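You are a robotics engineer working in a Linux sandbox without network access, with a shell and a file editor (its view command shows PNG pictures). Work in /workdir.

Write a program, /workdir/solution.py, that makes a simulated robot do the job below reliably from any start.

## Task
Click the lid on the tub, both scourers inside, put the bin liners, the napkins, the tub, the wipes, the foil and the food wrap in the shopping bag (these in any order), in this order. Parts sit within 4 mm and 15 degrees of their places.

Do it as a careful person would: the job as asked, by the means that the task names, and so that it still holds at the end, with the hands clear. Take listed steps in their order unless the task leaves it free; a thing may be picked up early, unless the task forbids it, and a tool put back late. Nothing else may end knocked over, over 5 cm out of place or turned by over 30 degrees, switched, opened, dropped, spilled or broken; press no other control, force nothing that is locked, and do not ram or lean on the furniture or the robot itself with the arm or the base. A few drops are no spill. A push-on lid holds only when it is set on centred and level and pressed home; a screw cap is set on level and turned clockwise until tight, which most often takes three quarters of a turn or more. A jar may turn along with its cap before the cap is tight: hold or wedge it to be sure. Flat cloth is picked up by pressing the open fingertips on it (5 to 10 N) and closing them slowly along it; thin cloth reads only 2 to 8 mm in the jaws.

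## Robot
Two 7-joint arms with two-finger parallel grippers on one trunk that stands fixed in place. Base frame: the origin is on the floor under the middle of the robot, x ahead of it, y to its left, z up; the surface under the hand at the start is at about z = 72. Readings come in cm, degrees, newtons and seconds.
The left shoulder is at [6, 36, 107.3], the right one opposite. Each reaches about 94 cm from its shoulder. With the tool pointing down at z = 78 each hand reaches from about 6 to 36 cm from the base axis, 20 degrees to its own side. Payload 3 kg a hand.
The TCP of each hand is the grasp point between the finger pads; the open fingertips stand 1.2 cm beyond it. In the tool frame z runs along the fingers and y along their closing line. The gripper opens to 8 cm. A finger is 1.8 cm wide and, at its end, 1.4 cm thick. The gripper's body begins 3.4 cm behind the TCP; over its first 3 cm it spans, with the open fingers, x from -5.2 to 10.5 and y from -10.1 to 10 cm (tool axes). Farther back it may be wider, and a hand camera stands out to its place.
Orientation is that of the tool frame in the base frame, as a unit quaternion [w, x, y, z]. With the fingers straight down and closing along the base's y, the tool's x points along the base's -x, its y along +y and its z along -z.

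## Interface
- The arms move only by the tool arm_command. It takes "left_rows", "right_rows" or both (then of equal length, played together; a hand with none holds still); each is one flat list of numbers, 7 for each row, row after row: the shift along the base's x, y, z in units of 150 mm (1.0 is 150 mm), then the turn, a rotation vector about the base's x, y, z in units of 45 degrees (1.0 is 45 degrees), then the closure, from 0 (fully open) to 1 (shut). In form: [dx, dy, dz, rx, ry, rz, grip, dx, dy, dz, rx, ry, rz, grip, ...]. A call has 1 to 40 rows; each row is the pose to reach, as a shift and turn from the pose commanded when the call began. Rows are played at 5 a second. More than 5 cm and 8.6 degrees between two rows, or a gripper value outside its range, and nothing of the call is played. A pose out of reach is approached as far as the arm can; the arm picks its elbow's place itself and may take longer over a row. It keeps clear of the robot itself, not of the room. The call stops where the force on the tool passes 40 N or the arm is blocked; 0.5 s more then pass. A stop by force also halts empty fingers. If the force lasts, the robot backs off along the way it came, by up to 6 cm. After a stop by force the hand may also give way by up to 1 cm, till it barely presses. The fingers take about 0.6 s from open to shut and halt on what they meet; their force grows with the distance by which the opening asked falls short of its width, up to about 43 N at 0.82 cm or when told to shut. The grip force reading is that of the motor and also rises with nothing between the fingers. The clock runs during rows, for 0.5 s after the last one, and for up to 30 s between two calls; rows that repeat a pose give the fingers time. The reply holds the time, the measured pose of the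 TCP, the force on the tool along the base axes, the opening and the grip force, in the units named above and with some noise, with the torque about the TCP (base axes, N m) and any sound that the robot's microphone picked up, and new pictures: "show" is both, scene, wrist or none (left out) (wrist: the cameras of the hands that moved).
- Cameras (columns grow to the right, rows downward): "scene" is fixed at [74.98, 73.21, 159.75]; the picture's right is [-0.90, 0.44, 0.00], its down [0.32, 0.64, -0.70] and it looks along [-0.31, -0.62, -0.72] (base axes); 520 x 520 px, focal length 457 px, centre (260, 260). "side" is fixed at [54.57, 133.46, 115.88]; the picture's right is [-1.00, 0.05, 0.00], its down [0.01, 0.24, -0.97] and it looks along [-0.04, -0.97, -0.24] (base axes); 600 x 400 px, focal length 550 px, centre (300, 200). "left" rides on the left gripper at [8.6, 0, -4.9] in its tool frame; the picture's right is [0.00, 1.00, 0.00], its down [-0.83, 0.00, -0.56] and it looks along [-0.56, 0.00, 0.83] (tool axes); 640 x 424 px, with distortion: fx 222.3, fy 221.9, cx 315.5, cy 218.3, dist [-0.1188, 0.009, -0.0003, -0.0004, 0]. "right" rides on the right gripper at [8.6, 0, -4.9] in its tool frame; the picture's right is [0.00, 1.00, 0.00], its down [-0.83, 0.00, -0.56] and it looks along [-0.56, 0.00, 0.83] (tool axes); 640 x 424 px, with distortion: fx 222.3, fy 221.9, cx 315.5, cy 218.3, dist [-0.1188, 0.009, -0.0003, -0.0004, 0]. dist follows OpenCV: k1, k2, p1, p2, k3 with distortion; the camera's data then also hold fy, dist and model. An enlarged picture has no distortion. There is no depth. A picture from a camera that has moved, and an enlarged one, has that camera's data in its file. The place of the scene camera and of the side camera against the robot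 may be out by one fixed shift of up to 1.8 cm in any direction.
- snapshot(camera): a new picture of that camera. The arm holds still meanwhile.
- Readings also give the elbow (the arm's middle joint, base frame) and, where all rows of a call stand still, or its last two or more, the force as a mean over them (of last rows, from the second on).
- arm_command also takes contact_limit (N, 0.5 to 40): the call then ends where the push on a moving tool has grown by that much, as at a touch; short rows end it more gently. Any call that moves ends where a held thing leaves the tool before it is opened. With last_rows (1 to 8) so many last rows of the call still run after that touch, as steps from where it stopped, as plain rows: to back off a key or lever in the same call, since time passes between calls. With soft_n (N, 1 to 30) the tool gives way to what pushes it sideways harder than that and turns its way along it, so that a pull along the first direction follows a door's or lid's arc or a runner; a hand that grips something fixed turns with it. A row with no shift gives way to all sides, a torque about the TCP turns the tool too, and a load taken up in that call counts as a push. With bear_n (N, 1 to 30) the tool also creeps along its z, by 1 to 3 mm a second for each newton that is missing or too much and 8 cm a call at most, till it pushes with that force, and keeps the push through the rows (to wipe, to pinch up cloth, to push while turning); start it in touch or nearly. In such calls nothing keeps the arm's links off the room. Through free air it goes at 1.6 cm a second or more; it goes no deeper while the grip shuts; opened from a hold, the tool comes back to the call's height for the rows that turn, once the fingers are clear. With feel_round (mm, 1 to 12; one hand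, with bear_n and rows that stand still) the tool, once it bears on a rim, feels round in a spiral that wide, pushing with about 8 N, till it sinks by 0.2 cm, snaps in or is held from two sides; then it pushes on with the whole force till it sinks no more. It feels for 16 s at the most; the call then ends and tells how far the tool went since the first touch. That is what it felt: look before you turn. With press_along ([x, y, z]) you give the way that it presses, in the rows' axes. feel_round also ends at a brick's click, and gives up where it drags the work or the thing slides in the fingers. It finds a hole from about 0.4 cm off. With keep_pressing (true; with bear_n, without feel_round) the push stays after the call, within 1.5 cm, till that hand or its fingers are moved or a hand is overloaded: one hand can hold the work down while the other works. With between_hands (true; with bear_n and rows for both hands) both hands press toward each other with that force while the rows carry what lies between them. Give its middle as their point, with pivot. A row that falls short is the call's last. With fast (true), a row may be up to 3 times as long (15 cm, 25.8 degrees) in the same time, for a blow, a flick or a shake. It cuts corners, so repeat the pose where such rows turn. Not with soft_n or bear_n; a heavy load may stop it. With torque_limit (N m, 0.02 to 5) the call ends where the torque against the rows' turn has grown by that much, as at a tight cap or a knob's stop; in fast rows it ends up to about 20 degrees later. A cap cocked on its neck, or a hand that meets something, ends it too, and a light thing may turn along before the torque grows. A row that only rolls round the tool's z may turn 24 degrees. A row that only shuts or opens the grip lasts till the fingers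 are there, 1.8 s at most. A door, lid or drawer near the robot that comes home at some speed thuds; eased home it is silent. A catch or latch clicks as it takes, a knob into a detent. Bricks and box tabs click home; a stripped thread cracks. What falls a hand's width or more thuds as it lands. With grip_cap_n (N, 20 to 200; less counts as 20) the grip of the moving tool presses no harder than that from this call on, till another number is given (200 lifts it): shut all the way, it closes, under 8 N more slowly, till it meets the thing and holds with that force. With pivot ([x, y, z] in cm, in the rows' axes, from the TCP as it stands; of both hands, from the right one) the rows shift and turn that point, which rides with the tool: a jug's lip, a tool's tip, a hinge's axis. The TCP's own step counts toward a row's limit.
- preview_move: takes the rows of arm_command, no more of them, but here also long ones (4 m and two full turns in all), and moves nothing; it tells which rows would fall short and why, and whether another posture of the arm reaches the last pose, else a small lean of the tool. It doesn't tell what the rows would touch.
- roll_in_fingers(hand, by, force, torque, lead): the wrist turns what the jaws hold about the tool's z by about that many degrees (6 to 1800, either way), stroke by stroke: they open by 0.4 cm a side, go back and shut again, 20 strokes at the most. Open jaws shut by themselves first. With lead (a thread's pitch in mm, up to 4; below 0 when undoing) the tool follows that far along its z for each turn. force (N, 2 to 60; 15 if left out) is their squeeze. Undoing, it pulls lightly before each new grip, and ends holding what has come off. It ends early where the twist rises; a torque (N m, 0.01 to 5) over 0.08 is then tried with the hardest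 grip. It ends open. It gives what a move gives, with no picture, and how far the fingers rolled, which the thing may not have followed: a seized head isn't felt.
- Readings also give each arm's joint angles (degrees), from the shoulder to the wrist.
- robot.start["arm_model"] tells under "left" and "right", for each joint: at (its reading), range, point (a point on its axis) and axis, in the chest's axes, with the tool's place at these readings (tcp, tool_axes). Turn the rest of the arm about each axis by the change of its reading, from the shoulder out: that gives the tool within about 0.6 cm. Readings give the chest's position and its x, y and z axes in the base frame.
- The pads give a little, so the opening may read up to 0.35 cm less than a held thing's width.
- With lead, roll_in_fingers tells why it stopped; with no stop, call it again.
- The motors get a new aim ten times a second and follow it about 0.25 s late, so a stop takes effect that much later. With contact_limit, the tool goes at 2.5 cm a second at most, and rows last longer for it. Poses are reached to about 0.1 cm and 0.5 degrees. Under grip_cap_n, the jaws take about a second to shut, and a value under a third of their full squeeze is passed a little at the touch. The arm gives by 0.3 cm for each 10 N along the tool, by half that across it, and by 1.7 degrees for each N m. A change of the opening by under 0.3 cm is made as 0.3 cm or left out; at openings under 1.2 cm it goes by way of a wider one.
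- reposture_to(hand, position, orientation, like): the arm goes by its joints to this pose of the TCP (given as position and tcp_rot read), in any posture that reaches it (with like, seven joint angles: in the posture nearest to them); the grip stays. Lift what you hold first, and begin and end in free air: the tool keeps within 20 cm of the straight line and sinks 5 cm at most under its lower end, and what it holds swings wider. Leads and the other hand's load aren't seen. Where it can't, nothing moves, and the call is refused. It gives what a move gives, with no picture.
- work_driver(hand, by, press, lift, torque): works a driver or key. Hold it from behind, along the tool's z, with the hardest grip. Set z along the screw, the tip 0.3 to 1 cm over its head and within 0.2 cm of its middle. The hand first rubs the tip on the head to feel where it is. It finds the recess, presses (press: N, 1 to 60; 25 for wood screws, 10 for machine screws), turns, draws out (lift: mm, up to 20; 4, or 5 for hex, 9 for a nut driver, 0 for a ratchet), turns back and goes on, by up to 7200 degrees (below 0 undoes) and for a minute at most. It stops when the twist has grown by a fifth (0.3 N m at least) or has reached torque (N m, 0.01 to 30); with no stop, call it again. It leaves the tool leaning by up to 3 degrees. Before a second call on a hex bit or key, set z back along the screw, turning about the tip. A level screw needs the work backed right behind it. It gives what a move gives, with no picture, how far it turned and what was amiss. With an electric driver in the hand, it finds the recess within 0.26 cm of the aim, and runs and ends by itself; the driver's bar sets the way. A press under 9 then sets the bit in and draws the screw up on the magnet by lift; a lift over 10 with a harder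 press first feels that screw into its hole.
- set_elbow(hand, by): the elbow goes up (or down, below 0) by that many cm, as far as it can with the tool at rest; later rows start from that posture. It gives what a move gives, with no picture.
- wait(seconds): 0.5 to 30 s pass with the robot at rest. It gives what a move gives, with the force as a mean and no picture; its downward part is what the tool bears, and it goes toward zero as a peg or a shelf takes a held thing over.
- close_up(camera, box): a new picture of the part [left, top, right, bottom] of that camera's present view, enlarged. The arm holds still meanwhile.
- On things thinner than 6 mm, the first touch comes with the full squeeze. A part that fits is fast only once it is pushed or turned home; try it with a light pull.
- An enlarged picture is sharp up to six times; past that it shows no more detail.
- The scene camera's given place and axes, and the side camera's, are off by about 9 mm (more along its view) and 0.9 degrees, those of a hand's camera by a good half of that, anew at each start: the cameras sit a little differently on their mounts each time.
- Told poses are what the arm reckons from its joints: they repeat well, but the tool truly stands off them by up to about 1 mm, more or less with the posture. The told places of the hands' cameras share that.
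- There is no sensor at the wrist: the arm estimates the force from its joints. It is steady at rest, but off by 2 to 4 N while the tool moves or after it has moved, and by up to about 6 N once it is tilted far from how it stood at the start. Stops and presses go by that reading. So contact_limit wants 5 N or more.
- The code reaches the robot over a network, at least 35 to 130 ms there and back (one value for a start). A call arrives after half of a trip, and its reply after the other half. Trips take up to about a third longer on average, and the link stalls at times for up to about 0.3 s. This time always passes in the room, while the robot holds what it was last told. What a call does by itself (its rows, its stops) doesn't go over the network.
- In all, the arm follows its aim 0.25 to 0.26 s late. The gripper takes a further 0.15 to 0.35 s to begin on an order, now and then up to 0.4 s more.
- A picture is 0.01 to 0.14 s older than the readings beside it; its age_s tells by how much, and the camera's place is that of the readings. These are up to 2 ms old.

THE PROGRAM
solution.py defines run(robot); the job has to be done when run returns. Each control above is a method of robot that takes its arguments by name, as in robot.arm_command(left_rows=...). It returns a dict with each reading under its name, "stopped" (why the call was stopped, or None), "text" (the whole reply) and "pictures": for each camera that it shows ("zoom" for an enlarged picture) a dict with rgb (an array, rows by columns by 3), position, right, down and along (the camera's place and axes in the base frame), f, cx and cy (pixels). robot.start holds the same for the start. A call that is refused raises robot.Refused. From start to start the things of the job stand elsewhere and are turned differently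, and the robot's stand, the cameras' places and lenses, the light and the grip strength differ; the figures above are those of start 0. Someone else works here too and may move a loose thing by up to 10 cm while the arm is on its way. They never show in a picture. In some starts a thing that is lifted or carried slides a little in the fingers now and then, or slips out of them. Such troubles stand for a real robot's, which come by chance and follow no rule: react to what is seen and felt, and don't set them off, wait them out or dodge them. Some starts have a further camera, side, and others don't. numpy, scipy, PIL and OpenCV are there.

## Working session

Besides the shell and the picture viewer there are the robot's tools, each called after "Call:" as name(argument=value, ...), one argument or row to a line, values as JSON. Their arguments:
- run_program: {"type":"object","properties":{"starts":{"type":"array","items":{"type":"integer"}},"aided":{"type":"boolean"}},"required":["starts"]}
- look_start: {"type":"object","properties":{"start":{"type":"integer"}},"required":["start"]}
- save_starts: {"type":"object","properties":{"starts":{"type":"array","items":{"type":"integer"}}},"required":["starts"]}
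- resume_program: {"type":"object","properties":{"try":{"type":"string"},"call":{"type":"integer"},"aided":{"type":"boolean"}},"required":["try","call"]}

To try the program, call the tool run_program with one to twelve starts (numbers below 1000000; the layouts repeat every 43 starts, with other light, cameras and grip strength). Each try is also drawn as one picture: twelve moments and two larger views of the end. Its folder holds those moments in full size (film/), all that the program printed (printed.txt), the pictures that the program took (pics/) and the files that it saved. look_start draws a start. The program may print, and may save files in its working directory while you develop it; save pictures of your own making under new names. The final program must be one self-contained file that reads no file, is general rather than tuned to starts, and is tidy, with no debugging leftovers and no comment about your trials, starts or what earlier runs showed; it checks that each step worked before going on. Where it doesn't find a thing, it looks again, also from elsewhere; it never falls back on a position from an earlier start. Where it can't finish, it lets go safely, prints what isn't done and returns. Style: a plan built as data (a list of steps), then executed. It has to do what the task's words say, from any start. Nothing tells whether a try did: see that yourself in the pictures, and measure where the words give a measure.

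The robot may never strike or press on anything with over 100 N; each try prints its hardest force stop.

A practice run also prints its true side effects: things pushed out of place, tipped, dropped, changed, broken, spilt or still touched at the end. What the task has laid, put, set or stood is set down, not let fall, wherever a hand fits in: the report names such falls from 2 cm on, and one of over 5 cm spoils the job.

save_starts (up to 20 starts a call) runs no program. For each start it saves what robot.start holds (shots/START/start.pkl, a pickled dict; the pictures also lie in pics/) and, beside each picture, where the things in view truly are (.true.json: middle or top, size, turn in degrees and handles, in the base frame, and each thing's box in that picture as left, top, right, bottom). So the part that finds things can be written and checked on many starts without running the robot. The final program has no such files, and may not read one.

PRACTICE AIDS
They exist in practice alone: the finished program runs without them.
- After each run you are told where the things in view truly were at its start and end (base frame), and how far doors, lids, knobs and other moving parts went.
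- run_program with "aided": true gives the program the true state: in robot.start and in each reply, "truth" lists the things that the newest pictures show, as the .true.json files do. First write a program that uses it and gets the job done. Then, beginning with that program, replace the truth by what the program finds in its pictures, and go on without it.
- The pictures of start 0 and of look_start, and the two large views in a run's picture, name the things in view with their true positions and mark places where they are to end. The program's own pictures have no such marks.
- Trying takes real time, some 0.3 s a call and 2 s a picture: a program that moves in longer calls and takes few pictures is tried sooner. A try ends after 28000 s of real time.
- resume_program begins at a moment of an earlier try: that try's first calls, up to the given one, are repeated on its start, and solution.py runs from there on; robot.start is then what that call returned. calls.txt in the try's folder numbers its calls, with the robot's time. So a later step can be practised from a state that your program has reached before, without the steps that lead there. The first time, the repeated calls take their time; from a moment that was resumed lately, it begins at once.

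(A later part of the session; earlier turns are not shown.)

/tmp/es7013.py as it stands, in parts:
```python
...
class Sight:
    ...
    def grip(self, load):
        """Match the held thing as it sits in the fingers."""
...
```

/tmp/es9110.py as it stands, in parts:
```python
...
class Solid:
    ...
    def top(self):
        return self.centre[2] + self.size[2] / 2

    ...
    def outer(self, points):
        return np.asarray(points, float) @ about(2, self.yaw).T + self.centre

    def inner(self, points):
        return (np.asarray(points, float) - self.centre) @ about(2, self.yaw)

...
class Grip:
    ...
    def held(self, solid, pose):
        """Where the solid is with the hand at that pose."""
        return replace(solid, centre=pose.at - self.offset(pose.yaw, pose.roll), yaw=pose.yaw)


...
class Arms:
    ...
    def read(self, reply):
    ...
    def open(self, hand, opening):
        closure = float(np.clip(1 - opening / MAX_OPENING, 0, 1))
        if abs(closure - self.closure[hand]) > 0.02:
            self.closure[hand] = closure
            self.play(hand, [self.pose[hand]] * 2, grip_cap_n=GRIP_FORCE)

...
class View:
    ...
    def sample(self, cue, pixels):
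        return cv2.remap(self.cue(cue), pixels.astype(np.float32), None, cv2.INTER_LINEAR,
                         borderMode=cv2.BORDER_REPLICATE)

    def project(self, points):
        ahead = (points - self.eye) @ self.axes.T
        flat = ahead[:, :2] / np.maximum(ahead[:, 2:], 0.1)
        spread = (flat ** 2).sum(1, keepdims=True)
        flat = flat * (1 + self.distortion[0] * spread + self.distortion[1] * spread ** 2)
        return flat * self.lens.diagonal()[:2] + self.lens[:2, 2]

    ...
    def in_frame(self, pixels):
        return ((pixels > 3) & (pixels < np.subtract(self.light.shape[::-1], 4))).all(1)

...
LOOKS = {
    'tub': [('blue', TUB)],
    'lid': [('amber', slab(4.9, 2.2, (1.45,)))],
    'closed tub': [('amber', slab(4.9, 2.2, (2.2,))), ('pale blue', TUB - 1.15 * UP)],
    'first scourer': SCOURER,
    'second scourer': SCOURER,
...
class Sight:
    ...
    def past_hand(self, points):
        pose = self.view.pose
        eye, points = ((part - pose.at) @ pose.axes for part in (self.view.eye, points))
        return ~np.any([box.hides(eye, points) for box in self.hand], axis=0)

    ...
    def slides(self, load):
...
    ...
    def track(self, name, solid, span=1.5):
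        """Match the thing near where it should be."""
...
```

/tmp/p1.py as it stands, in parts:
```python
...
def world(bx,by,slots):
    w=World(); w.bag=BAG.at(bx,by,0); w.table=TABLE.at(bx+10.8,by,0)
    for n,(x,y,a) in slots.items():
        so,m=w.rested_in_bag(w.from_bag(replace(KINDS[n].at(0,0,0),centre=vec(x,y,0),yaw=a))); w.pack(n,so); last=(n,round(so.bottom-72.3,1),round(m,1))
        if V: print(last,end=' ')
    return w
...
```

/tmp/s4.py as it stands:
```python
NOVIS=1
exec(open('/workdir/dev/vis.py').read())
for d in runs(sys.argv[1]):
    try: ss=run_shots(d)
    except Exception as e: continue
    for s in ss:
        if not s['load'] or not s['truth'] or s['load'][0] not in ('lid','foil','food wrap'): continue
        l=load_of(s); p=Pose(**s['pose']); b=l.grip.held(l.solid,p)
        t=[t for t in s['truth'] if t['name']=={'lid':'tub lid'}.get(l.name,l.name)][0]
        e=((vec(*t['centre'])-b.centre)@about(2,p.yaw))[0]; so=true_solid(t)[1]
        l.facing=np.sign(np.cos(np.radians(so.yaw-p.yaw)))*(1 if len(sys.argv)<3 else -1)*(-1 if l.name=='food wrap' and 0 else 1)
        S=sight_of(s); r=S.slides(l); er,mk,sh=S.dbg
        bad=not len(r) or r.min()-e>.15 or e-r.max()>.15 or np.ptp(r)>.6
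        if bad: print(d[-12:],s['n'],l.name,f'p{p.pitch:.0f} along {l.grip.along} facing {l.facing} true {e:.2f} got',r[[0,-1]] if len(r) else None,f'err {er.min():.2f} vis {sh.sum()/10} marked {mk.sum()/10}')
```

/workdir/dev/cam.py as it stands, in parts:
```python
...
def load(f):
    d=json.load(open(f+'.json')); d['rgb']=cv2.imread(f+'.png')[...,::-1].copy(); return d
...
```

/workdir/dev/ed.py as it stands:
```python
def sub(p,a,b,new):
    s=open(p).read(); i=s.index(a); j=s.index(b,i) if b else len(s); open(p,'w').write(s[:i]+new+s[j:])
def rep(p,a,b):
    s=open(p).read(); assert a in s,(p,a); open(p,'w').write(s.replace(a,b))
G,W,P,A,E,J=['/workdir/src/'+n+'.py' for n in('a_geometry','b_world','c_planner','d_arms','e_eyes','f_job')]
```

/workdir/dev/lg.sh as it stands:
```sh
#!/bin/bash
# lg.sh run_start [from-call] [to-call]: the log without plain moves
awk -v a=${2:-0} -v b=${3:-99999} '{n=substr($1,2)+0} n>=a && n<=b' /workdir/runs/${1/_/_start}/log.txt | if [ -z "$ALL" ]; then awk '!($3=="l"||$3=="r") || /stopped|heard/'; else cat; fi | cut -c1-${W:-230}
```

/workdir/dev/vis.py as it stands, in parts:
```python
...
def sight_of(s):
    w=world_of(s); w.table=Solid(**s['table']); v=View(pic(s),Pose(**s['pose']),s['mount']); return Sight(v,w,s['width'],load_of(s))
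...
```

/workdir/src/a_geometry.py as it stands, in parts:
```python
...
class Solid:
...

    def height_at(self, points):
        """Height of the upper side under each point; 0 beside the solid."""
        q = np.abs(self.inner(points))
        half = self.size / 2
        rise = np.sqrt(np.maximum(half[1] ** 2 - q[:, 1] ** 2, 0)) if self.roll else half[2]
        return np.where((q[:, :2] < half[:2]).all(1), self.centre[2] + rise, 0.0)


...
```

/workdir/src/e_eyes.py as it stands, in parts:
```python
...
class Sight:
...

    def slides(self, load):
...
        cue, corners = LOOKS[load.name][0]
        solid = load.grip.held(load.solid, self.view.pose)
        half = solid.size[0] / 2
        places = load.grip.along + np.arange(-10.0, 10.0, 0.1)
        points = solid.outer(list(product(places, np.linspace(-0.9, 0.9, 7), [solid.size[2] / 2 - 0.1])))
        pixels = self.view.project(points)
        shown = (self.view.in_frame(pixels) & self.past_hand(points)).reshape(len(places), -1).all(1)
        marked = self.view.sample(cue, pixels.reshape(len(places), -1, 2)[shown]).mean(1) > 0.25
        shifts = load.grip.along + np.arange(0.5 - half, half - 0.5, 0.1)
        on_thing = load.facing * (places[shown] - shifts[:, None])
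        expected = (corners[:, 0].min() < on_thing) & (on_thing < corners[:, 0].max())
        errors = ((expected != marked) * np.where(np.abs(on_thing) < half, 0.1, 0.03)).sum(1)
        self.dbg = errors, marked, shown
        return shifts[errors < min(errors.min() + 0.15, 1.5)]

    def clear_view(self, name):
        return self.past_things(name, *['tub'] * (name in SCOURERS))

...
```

View /tmp/a.png

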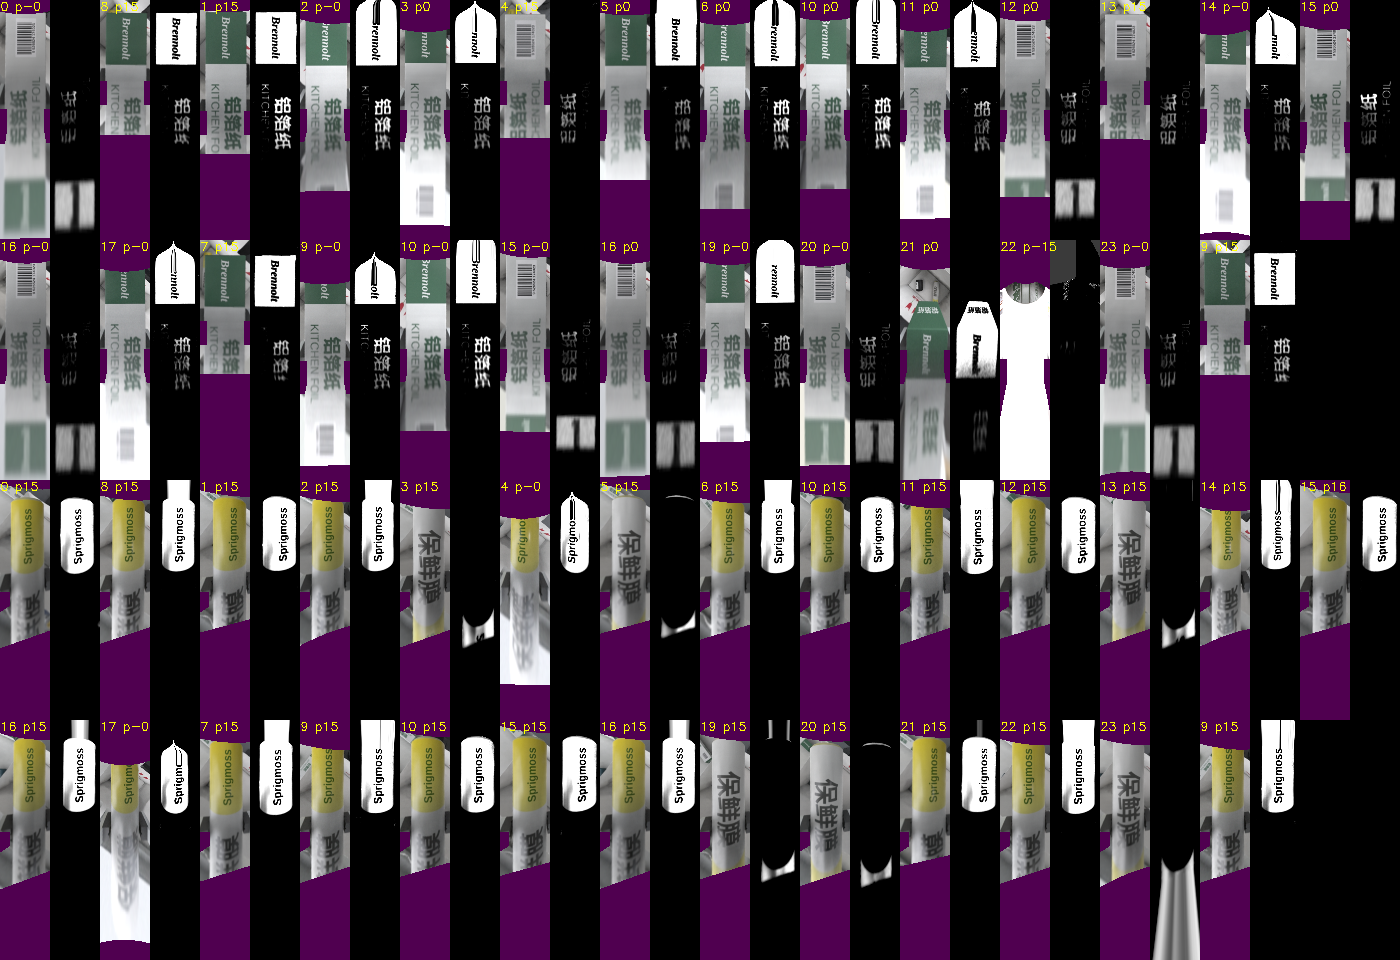

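```bash
cd /workdir; cat > /tmp/e1.py <<'E'
exec(open('/workdir/dev/ed.py').read())
sub(E,"    def slides(self, load):","    def clear_view",'''    def slides(self, load):
        """The shifts of the held thing along its length that agree with the colour mark on its top."""
        cue, corners = LOOKS[load.name][0]
        solid = load.grip.held(load.solid, self.view.pose)
        half, flanks = solid.size[0] / 2, min(corners[:, 1].max(), 1.6) * np.outer((-1, 1), (0.5, 0.7, 0.9))
        places = load.grip.along + np.arange(-10.0, 10.0, 0.1)
        points = solid.outer(list(product(places, flanks.ravel(), [solid.size[2] / 2 - 0.1])))
        pixels = self.view.project(points)
        shown = (self.view.in_frame(pixels) & self.past_hand(points)).reshape(len(places), -1).all(1)
        colour = self.view.sample(cue, pixels[None]).reshape(len(places), *flanks.shape)
        marked = colour[shown].max(2).min(1) > 0.4
        shifts = load.grip.along + np.arange(0.5 - half, half - 0.5, 0.1)
        on_thing = load.facing * (places[shown] - shifts[:, None])
        expected = (corners[:, 0].min() < on_thing) & (on_thing < corners[:, 0].max())
        errors = ((expected != marked) * np.where(np.abs(on_thing) < half, 0.1, 0.03)).sum(1)
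        self.dbg = errors, marked, shown
        return shifts[errors < min(errors.min() + 0.25, 1.5)]

''')
s=open('/tmp/s4.py').read()
s=s.replace("        l.facing=","        prev=[q for q in ss if q['n']<s['n'] and not q['load'] and l.name in q['loose']][-1]; Q=sight_of(prev); m=Q.track(l.name,Q.world.loose[l.name]); l.facing=np.sign(np.cos(np.radians(m.solid.yaw-prev['pose']['yaw'])))\n        if 0: l.facing=").replace("r.min()-e>.15 or e-r.max()>.15 or np.ptp(r)>.6","r.min()-e>.3 or e-r.max()>.3 or np.ptp(r)>1 or er.min()>.6")
open('/tmp/s4.py','w').write(s)
E
python3 /tmp/e1.py; export OMP_NUM_THREADS=1; python3 /tmp/s4.py '04[0-5]_*'
```

```text
s/041_start3 186 food wrap p15 along 0.0 facing 1.0 true -0.16 got [-1.5 -1.1] err 0.00 vis 12.4 marked 1.5
s/041_start4 213 foil p15 along -3.0 facing 1.0 true 0.02 got [-4.25  7.15] err 0.00 vis 14.8 marked 0.0
s/041_start5 198 food wrap p15 along 0.0 facing 1.0 true -0.21 got [-1.   9.9] err 0.00 vis 12.3 marked 0.0
/042_start11 230 foil p0 along 0.0 facing -1.0 true -0.09 got [0.25 0.65] err 0.00 vis 18.6 marked 3.5
/042_start13 189 food wrap p15 along 0.0 facing 1.0 true -0.20 got [-1.1 -0.7] err 0.00 vis 13.1 marked 1.0
/042_start13 254 foil p15 along -3.0 facing 1.0 true 0.11 got [-4.15  7.15] err 0.00 vis 14.9 marked 0.0
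/042_start16 228 foil p-0 along 0.0 facing 1.0 true 0.03 got [0.65 1.05] err 0.00 vis 19.7 marked 3.3
s/042_start9 91 lid p0 along 0.0 facing -1.0 true -0.16 got [-0.6  0.8] err 1.20 vis 19.5 marked 3.7
s/042_start9 94 lid p0 along 0.0 facing -1.0 true -0.17 got [-0.6  0.7] err 1.30 vis 19.6 marked 3.6
/045_start19 178 food wrap p15 along 0.0 facing 1.0 true -0.08 got [-0.9 -0.5] err 0.00 vis 12.6 marked 0.3
/045_start20 166 food wrap p15 along 0.0 facing 1.0 true 0.65 got [-1.1 -0.7] err 0.20 vis 13.1 marked 1.3
/045_start21 247 foil p0 along 0.0 facing -1.0 true 7.42 got [7.05 7.45] err 0.76 vis 19.0 marked 7.2
/045_start22 210 foil p-15 along 1.2 facing 1.0 true 0.15 got [ 5.15 11.35] err 0.00 vis 18.8 marked 0.0
/045_start23 165 food wrap p15 along 0.0 facing 1.0 true -0.06 got [-0.9 -0.5] err 0.00 vis 12.4 marked 0.5
/045_start23 230 foil p-0 along 0.0 facing 1.0 true 0.06 got [0.65 1.05] err 0.00 vis 19.2 marked 3.3
s/045_start9 91 lid p-0 along 0.0 facing -1.0 true 0.01 got [-0.4  0.5] err 0.70 vis 19.5 marked 4.2
```

```bash
cd /workdir; dev/lg.sh 045_18 0 75; P=runs/045_start18/pics; ls $P/*.png | head -30
```

```text
#0 t=0 ===== survey []
#0 t=0 seen 1.2s table (57.5,0.4,-0) d0.50  
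#0 t=0 seen 1.0s   
#1 t=0 viewpoint 0.0s right [ 50.4   0.5 112.1] y0 p0 r0
#4 t=7.2 seen 2.8s tub (60.4,38.0,4) d0.55 e0.31; bin line (47.7,49.8,162) d0.65 e0.34; wipes (63.5,-39.8,-4) d0.60 e0.41; first sc (45.4,40.3,-3) d0.53 e0.49; second s (40.8,-33.5,-0) d0.47 e58.24!!; bag (46.6,1.0,0) d0.30 e0.08 
#5 t=7.2 viewpoint 0.0s right [ 45.7 -32.6 112.1] y0 p0 r0
#7 t=12.9 seen 1.2s wipes (63.3,-39.9,-3) d0.41 e0.27; second s LOST; lid (46.9,-18.8,89) d0.35 e40.70!!; foil (39.8,-31.8,96) d0.31 e0.09  
#8 t=12.9 viewpoint 0.0s left [ 46.1  33.4 112.1] y-0 p0 r0
#11 t=19.6 seen 0.9s tub (60.5,37.6,3) d0.40 e0.26; bin line (47.8,49.3,160) d0.36 e0.54; first sc (46.0,39.8,-4) d0.33 e0.33; second s (46.6,24.4,0) d0.34 e0.04  
#12 t=19.6 viewpoint 0.0s left [ 35.3  32.5 105.1] y0 p0 r0
#14 t=22.2 seen 0.5s first sc (45.8,39.7,-4) d0.33 e0.38; second s (46.5,24.4,0) d0.34 e0.11  
#15 t=22.2 viewpoint 0.0s left [ 63.3  32.3 105.1] y0 p0 r0
#17 t=25.3 seen 1.0s tub (60.6,37.6,3) d0.29 e0.28; second s (46.6,24.3,-2) d0.29 e0.10; napkins (66.5,-13.1,156) d0.78 e0.51  
#18 t=25.3 viewpoint 0.0s left [ 35.3  32.5 105.1] y0 p0 r0
#20 t=28.9 seen 0.7s first sc (45.7,39.7,-4) d0.33 e0.39; second s (46.6,24.2,-2) d0.29 e0.16  
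#21 t=28.9 viewpoint 0.0s left [ 63.3  32.3 105.1] y0 p0 r0
#23 t=32.2 seen 1.1s tub (60.6,37.6,3) d0.29 e0.27; bin line (47.9,49.3,161) d0.36 e0.49; napkins (66.5,-13.1,156) d0.75 e0.50  
#24 t=32.2 viewpoint 0.0s right [ 34.8 -31.5 105.1] y0 p0 r0
#27 t=39.4 seen 0.8s lid (47.5,-17.7,19) d0.38 e39.45!!; foil (39.8,-31.8,96) d0.30 e0.07  
#28 t=39.4 viewpoint 0.0s right [ 62.8 -31.7 105.1] y0 p0 r0
#30 t=42.8 seen 0.7s wipes (63.4,-40.0,-2) d0.30 e0.19; napkins (66.9,-12.9,153) d0.35 e0.19  
#31 t=42.8 viewpoint 0.0s left [ 36.5  52.8 105.1] y-30 p0 r0
#34 t=49.1 seen 0.1s bin line (47.7,49.6,162) d0.34 e0.36; first sc (45.8,39.7,-4) d0.33 e0.39  
#35 t=49.1 viewpoint 0.0s left [ 64.5  52.6 105.1] y-30 p0 r0
#37 t=51.8 seen 0.2s tub (60.5,37.6,3) d0.29 e0.27; bin line (47.8,49.6,161) d0.29 e0.30; first sc (45.7,39.8,-4) d0.33 e0.40  
#38 t=51.8 viewpoint 0.0s right [ 35.9 -51.7 105.1] y30 p0 r0
#41 t=57.4 seen 0.3s   
#42 t=57.4 viewpoint 0.0s right [ 63.9 -51.9 105.1] y30 p0 r0
#44 t=61.0 seen 0.3s wipes (63.3,-40.1,-2) d0.30 e0.12  
#45 t=61.0 viewpoint 0.0s right [ 36.2  -3.7 105.1] y30 p0 r0
#47 t=65.9 seen 0.5s foil (39.7,-31.7,96) d0.30 e0.09  
#48 t=65.9 viewpoint 0.0s right [ 71.5  -8.2 105.1] y90 p0 r0
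#50 t=70.2 seen 0.5s lid (48.6,-17.9,10) d0.36 e39.06!!; napkins (66.9,-13.0,152) d0.28 e0.08  
#50 t=70.2 PRINT Setback: the food wrap is not to be seen on the table
#50 t=70.2 ===== recover []
#51 t=70.2 seen 0.5s lid (48.6,-17.9,9) d0.36 e39.02!!; napkins (66.9,-13.0,152) d0.27 e0.06  
#51 t=70.2 ===== survey []
#52 t=70.2 seen 0.1s first sc (45.7,39.7,-4) d0.33 e0.42  
#53 t=70.2 seen 0.5s lid (48.6,-17.9,7) d0.36 e39.02!!  
#54 t=70.2 viewpoint 0.0s right [ 57.3 -44.2 112.1] y90 p0 r0
#56 t=75.8 seen 0.3s   
#57 t=75.8 viewpoint 0.0s left [ 46.1  33.4 112.1] y-0 p0 r0
#60 t=83.0 seen 0.2s bin line (47.8,49.5,161) d0.29 e0.37; first sc (45.7,39.8,-4) d0.33 e0.33; second s (46.5,24.2,-3) d0.29 e0.18  
#61 t=83.0 viewpoint 0.0s left [ 35.3  32.5 105.1] y0 p0 r0
#63 t=85.0 seen 0.1s first sc (45.7,39.9,-4) d0.33 e0.29; second s (46.6,24.3,-3) d0.29 e0.14  
#64 t=85.0 viewpoint 0.0s left [ 63.3  32.3 105.1] y0 p0 r0
#66 t=87.7 seen 0.6s tub (60.6,37.5,3) d0.29 e0.29  
#67 t=87.7 viewpoint 0.0s right [ 34.8 -31.5 105.1] y0 p0 r0
#70 t=94.3 seen 0.5s lid (48.2,-17.7,8) d0.36 e39.08!!  
#71 t=94.3 viewpoint 0.0s right [ 62.8 -31.7 105.1] y0 p0 r0
#73 t=97.3 seen 0.2s wipes (63.4,-40.1,-2) d0.30 e0.12  
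#74 t=97.3 viewpoint 0.0s left [ 36.5  52.8 105.1] y-30 p0 r0
runs/045_start18/pics/000_left.png
runs/045_start18/pics/000_right.png
runs/045_start18/pics/000_scene.png
runs/045_start18/pics/000_side.png
runs/045_start18/pics/005_right.png
runs/045_start18/pics/009_right.png
runs/045_start18/pics/014_left.png
runs/045_start18/pics/018_left.png
runs/045_start18/pics/021_left.png
runs/045_start18/pics/025_left.png
runs/045_start18/pics/028_left.png
runs/045_start18/pics/033_right.png
runs/045_start18/pics/037_right.png
runs/045_start18/pics/042_left.png
runs/045_start18/pics/045_left.png
runs/045_start18/pics/050_right.png
runs/045_start18/pics/054_right.png
runs/045_start18/pics/057_right.png
runs/045_start18/pics/061_right.png
runs/045_start18/pics/062_right.png
runs/045_start18/pics/063_left.png
runs/045_start18/pics/065_right.png
runs/045_start18/pics/068_right.png
runs/045_start18/pics/073_left.png
runs/045_start18/pics/076_left.png
runs/045_start18/pics/080_left.png
runs/045_start18/pics/085_right.png
runs/045_start18/pics/088_right.png
runs/045_start18/pics/093_left.png
runs/045_start18/pics/097_left.png
```

```bash
cd /workdir; export OMP_NUM_THREADS=1; python3 dev/vis.py food:045_18:4 food:045_18:7 food:045_18:27 food:045_18:30 food:045_18:50 lid:045_18:4 lid:045_18:11 lid:045_18:14
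```

```text
Traceback (most recent call last):
  File "/workdir/dev/vis.py", line 13, in <module>
    name,d,k=a.split(':'); s=shot(d,k); name=[n for n in KINDS if n.startswith(name)][0]; S=sight_of(s); v,w=S.view,S.world
                                                                                            ~~~~~~~~^^^
  File "/workdir/dev/vis.py", line 5, in sight_of
    w=world_of(s); w.table=Solid(**s['table']); v=View(pic(s),Pose(**s['pose']),s['mount']); return Sight(v,w,s['width'],load_of(s))
  File "<string>", line 36, in world_of
TypeError: es.Solid() argument after ** must be a mapping, not NoneType
```

View /tmp/a.png

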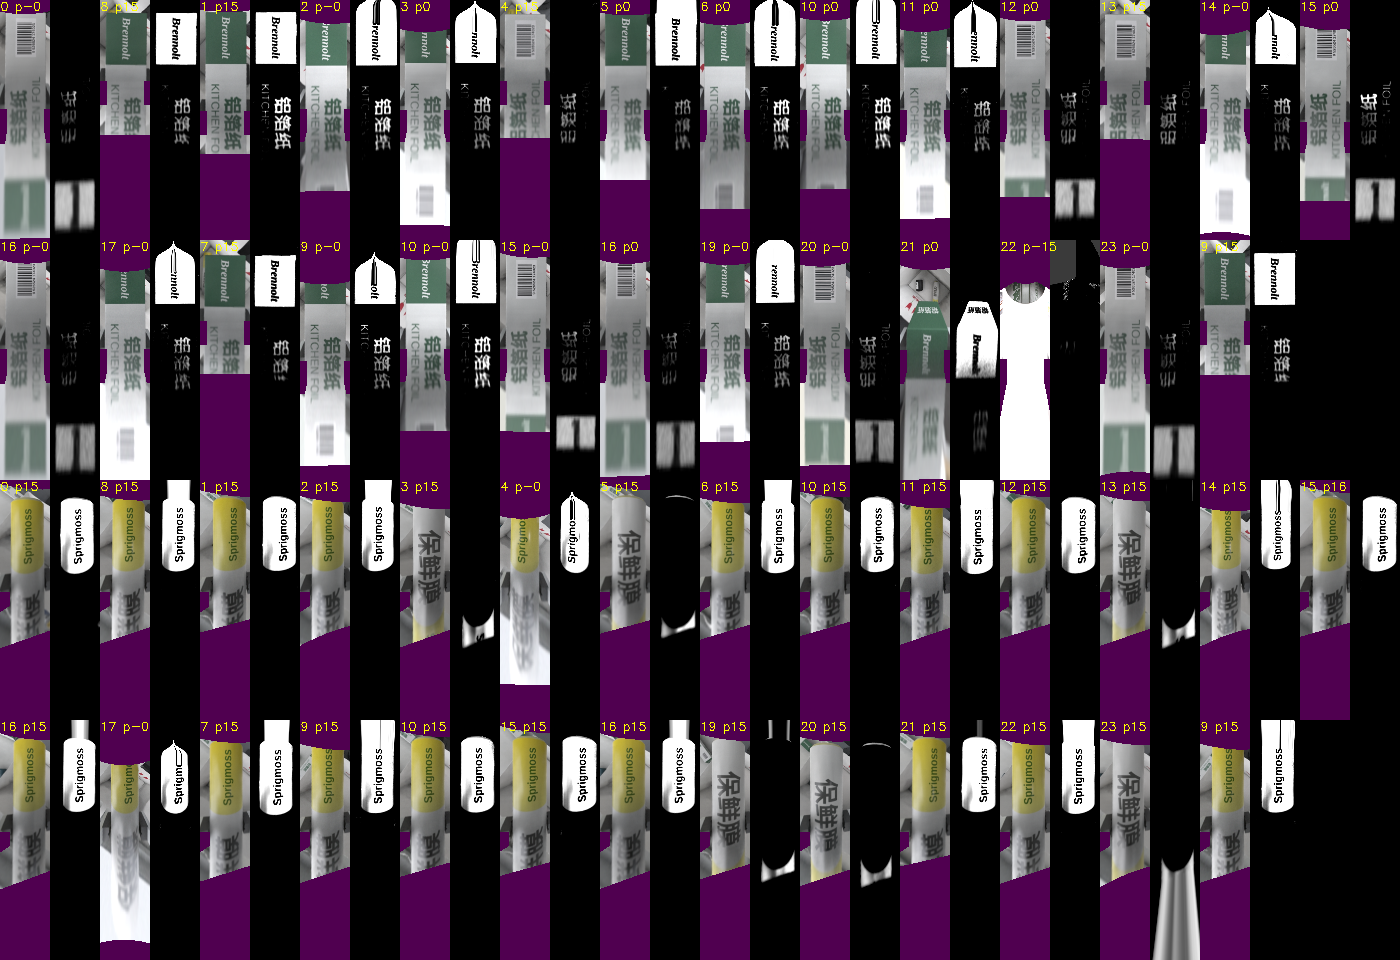

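```bash
cd /workdir; export OMP_NUM_THREADS=1; python3 dev/vis.py food:045_18:7 food:045_18:27 food:045_18:30 food:045_18:50 lid:045_18:11 lid:045_18:14 lid:045_18:17 lid:045_18:37
```

```text
food:045_18:7 merit 0.87 seen 1.00 doubt 0.34 [0.84 0.92] off [-0.13  0.2   0.  ] true [ 49.3 -26.9  74.1] 97.0 belief None
food:045_18:27 merit 0.70 seen 0.52 doubt 1.35 [0.87 0.82] off [-0.16  0.18  0.  ] true [ 49.3 -26.9  74.1] 97.0 belief None
food:045_18:30 merit 0.73 seen 0.72 doubt 0.54 [0.71 0.9 ] off [-0.04  0.26  0.  ] true [ 49.3 -26.9  74.1] 97.0 belief None
food:045_18:50 merit 0.72 seen 0.48 doubt 1.57 [0.87 0.9 ] off [ 0.19 -0.09  0.  ] true [ 49.3 -26.9  74.1] 97.0 belief None
lid:045_18:11 merit 0.87 seen 1.00 doubt 0.49 [0.87] off [-0.05 -0.24  0.  ] true [68.  16.  73.4] -17.0 belief [ 46.92 -18.81  73.45]
lid:045_18:14 merit 0.88 seen 0.95 doubt 0.66 [0.87] off [-0.11 -0.27  0.  ] true [68.  16.  73.4] -17.0 belief [ 46.92 -18.81  73.45]
lid:045_18:17 merit 0.90 seen 1.00 doubt 0.35 [0.89] off [-0.07 -0.17  0.  ] true [68.  16.  73.4] -17.0 belief [ 46.92 -18.81  73.45]
lid:045_18:37 merit 0.88 seen 1.00 doubt 0.57 [0.88] off [-0.28 -0.09  0.  ] true [68.  16.  73.4] -17.0 belief [ 47.45 -17.67  73.45]
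```

View /tmp/a.png

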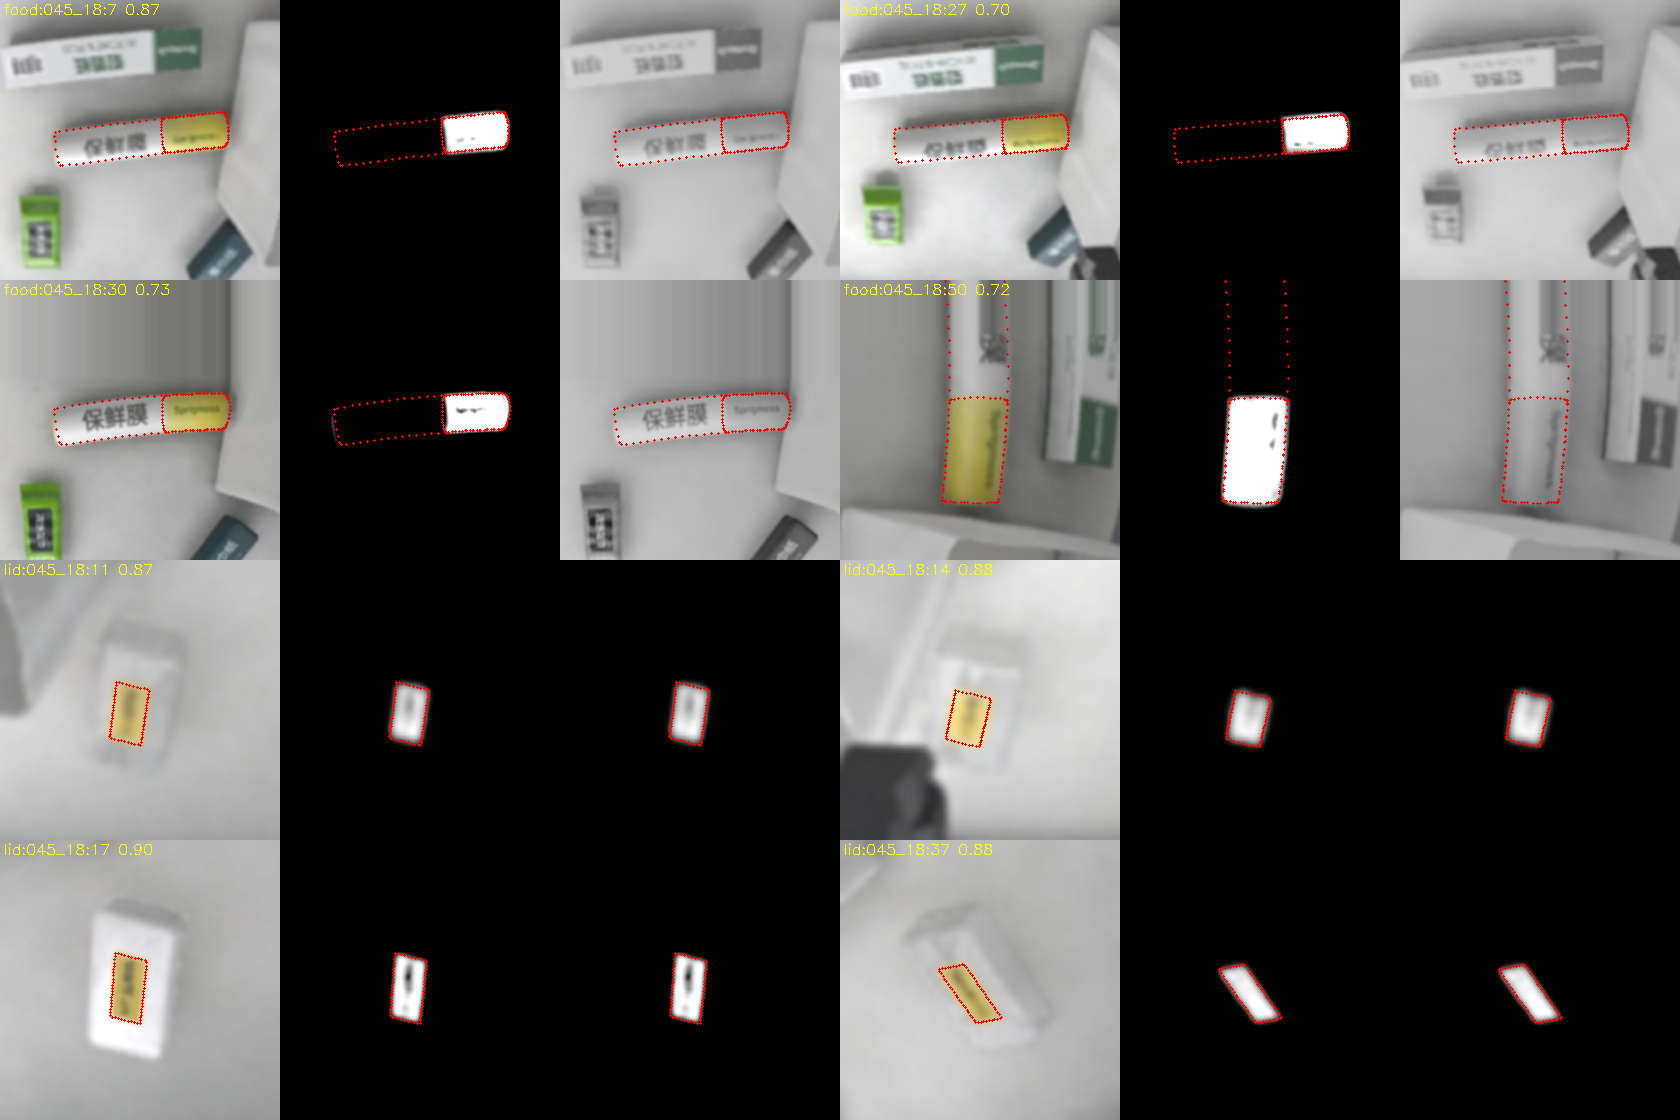

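```bash
cd /workdir; cat > /tmp/e1.py <<'E'
exec(open('/workdir/dev/ed.py').read())
rep(E,"""        points = solid.outer(list(product(places, flanks.ravel(), [solid.size[2] / 2 - 0.1])))
""","""        points = solid.outer([(x, y, solid.rise(y)) for x, y in product(places, flanks.ravel())])
""")
rep(G,'''    def height_at(self, points):
        """Height of the upper side under each point; 0 beside the solid."""
        q = np.abs(self.inner(points))
        half = self.size / 2
        rise = np.sqrt(np.maximum(half[1] ** 2 - q[:, 1] ** 2, 0)) if self.roll else half[2]
        return np.where((q[:, :2] < half[:2]).all(1), self.centre[2] + rise, 0.0)
''','''    def rise(self, aside):
        """How far the upper side is over the middle, that far from the centre line."""
        return np.sqrt(np.maximum(self.size[2] ** 2 / 4 - self.roll * aside ** 2, 0))

    def height_at(self, points):
        """Height of the upper side under each point; 0 beside the solid."""
        q = np.abs(self.inner(points))
        return np.where((q[:, :2] < self.size[:2] / 2).all(1), self.centre[2] + self.rise(q[:, 1]), 0.0)
''')
E
python3 /tmp/e1.py; export OMP_NUM_THREADS=1; python3 /tmp/s4.py '04[0-5]_*'
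```

```text
s/041_start4 213 foil p15 along -3.0 facing 1.0 true 0.02 got [-4.45  7.15] err 0.00 vis 14.6 marked 0.0
s/041_start5 198 food wrap p15 along 0.0 facing 1.0 true -0.21 got [-0.7  9.9] err 0.00 vis 12.6 marked 0.0
/042_start11 230 foil p0 along 0.0 facing -1.0 true -0.09 got [0.25 0.65] err 0.00 vis 18.2 marked 3.5
/042_start13 254 foil p15 along -3.0 facing 1.0 true 0.11 got [-4.35  7.15] err 0.00 vis 14.7 marked 0.0
s/042_start9 91 lid p0 along 0.0 facing -1.0 true -0.16 got None err 1.50 vis 19.5 marked 3.4
s/042_start9 94 lid p0 along 0.0 facing -1.0 true -0.17 got None err 1.50 vis 19.6 marked 3.4
/045_start15 210 foil p-0 along 0.0 facing 1.0 true -0.00 got [-0.75 -0.35] err 0.00 vis 16.8 marked 1.5
/045_start19 178 food wrap p15 along 0.0 facing 1.0 true -0.08 got [-0.4  9.9] err 0.00 vis 13.0 marked 0.1
/045_start20 166 food wrap p15 along 0.0 facing 1.0 true 0.65 got [-0.1  0.3] err 0.10 vis 13.5 marked 0.5
/045_start21 247 foil p0 along 0.0 facing -1.0 true 7.42 got [6.85 7.25] err 0.70 vis 19.0 marked 7.0
/045_start22 210 foil p-15 along 1.2 facing 1.0 true 0.15 got [ 5.15 11.35] err 0.00 vis 18.7 marked 0.0
s/045_start9 91 lid p-0 along 0.0 facing -1.0 true 0.01 got [-0.7  0.5] err 1.00 vis 19.5 marked 3.9
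```

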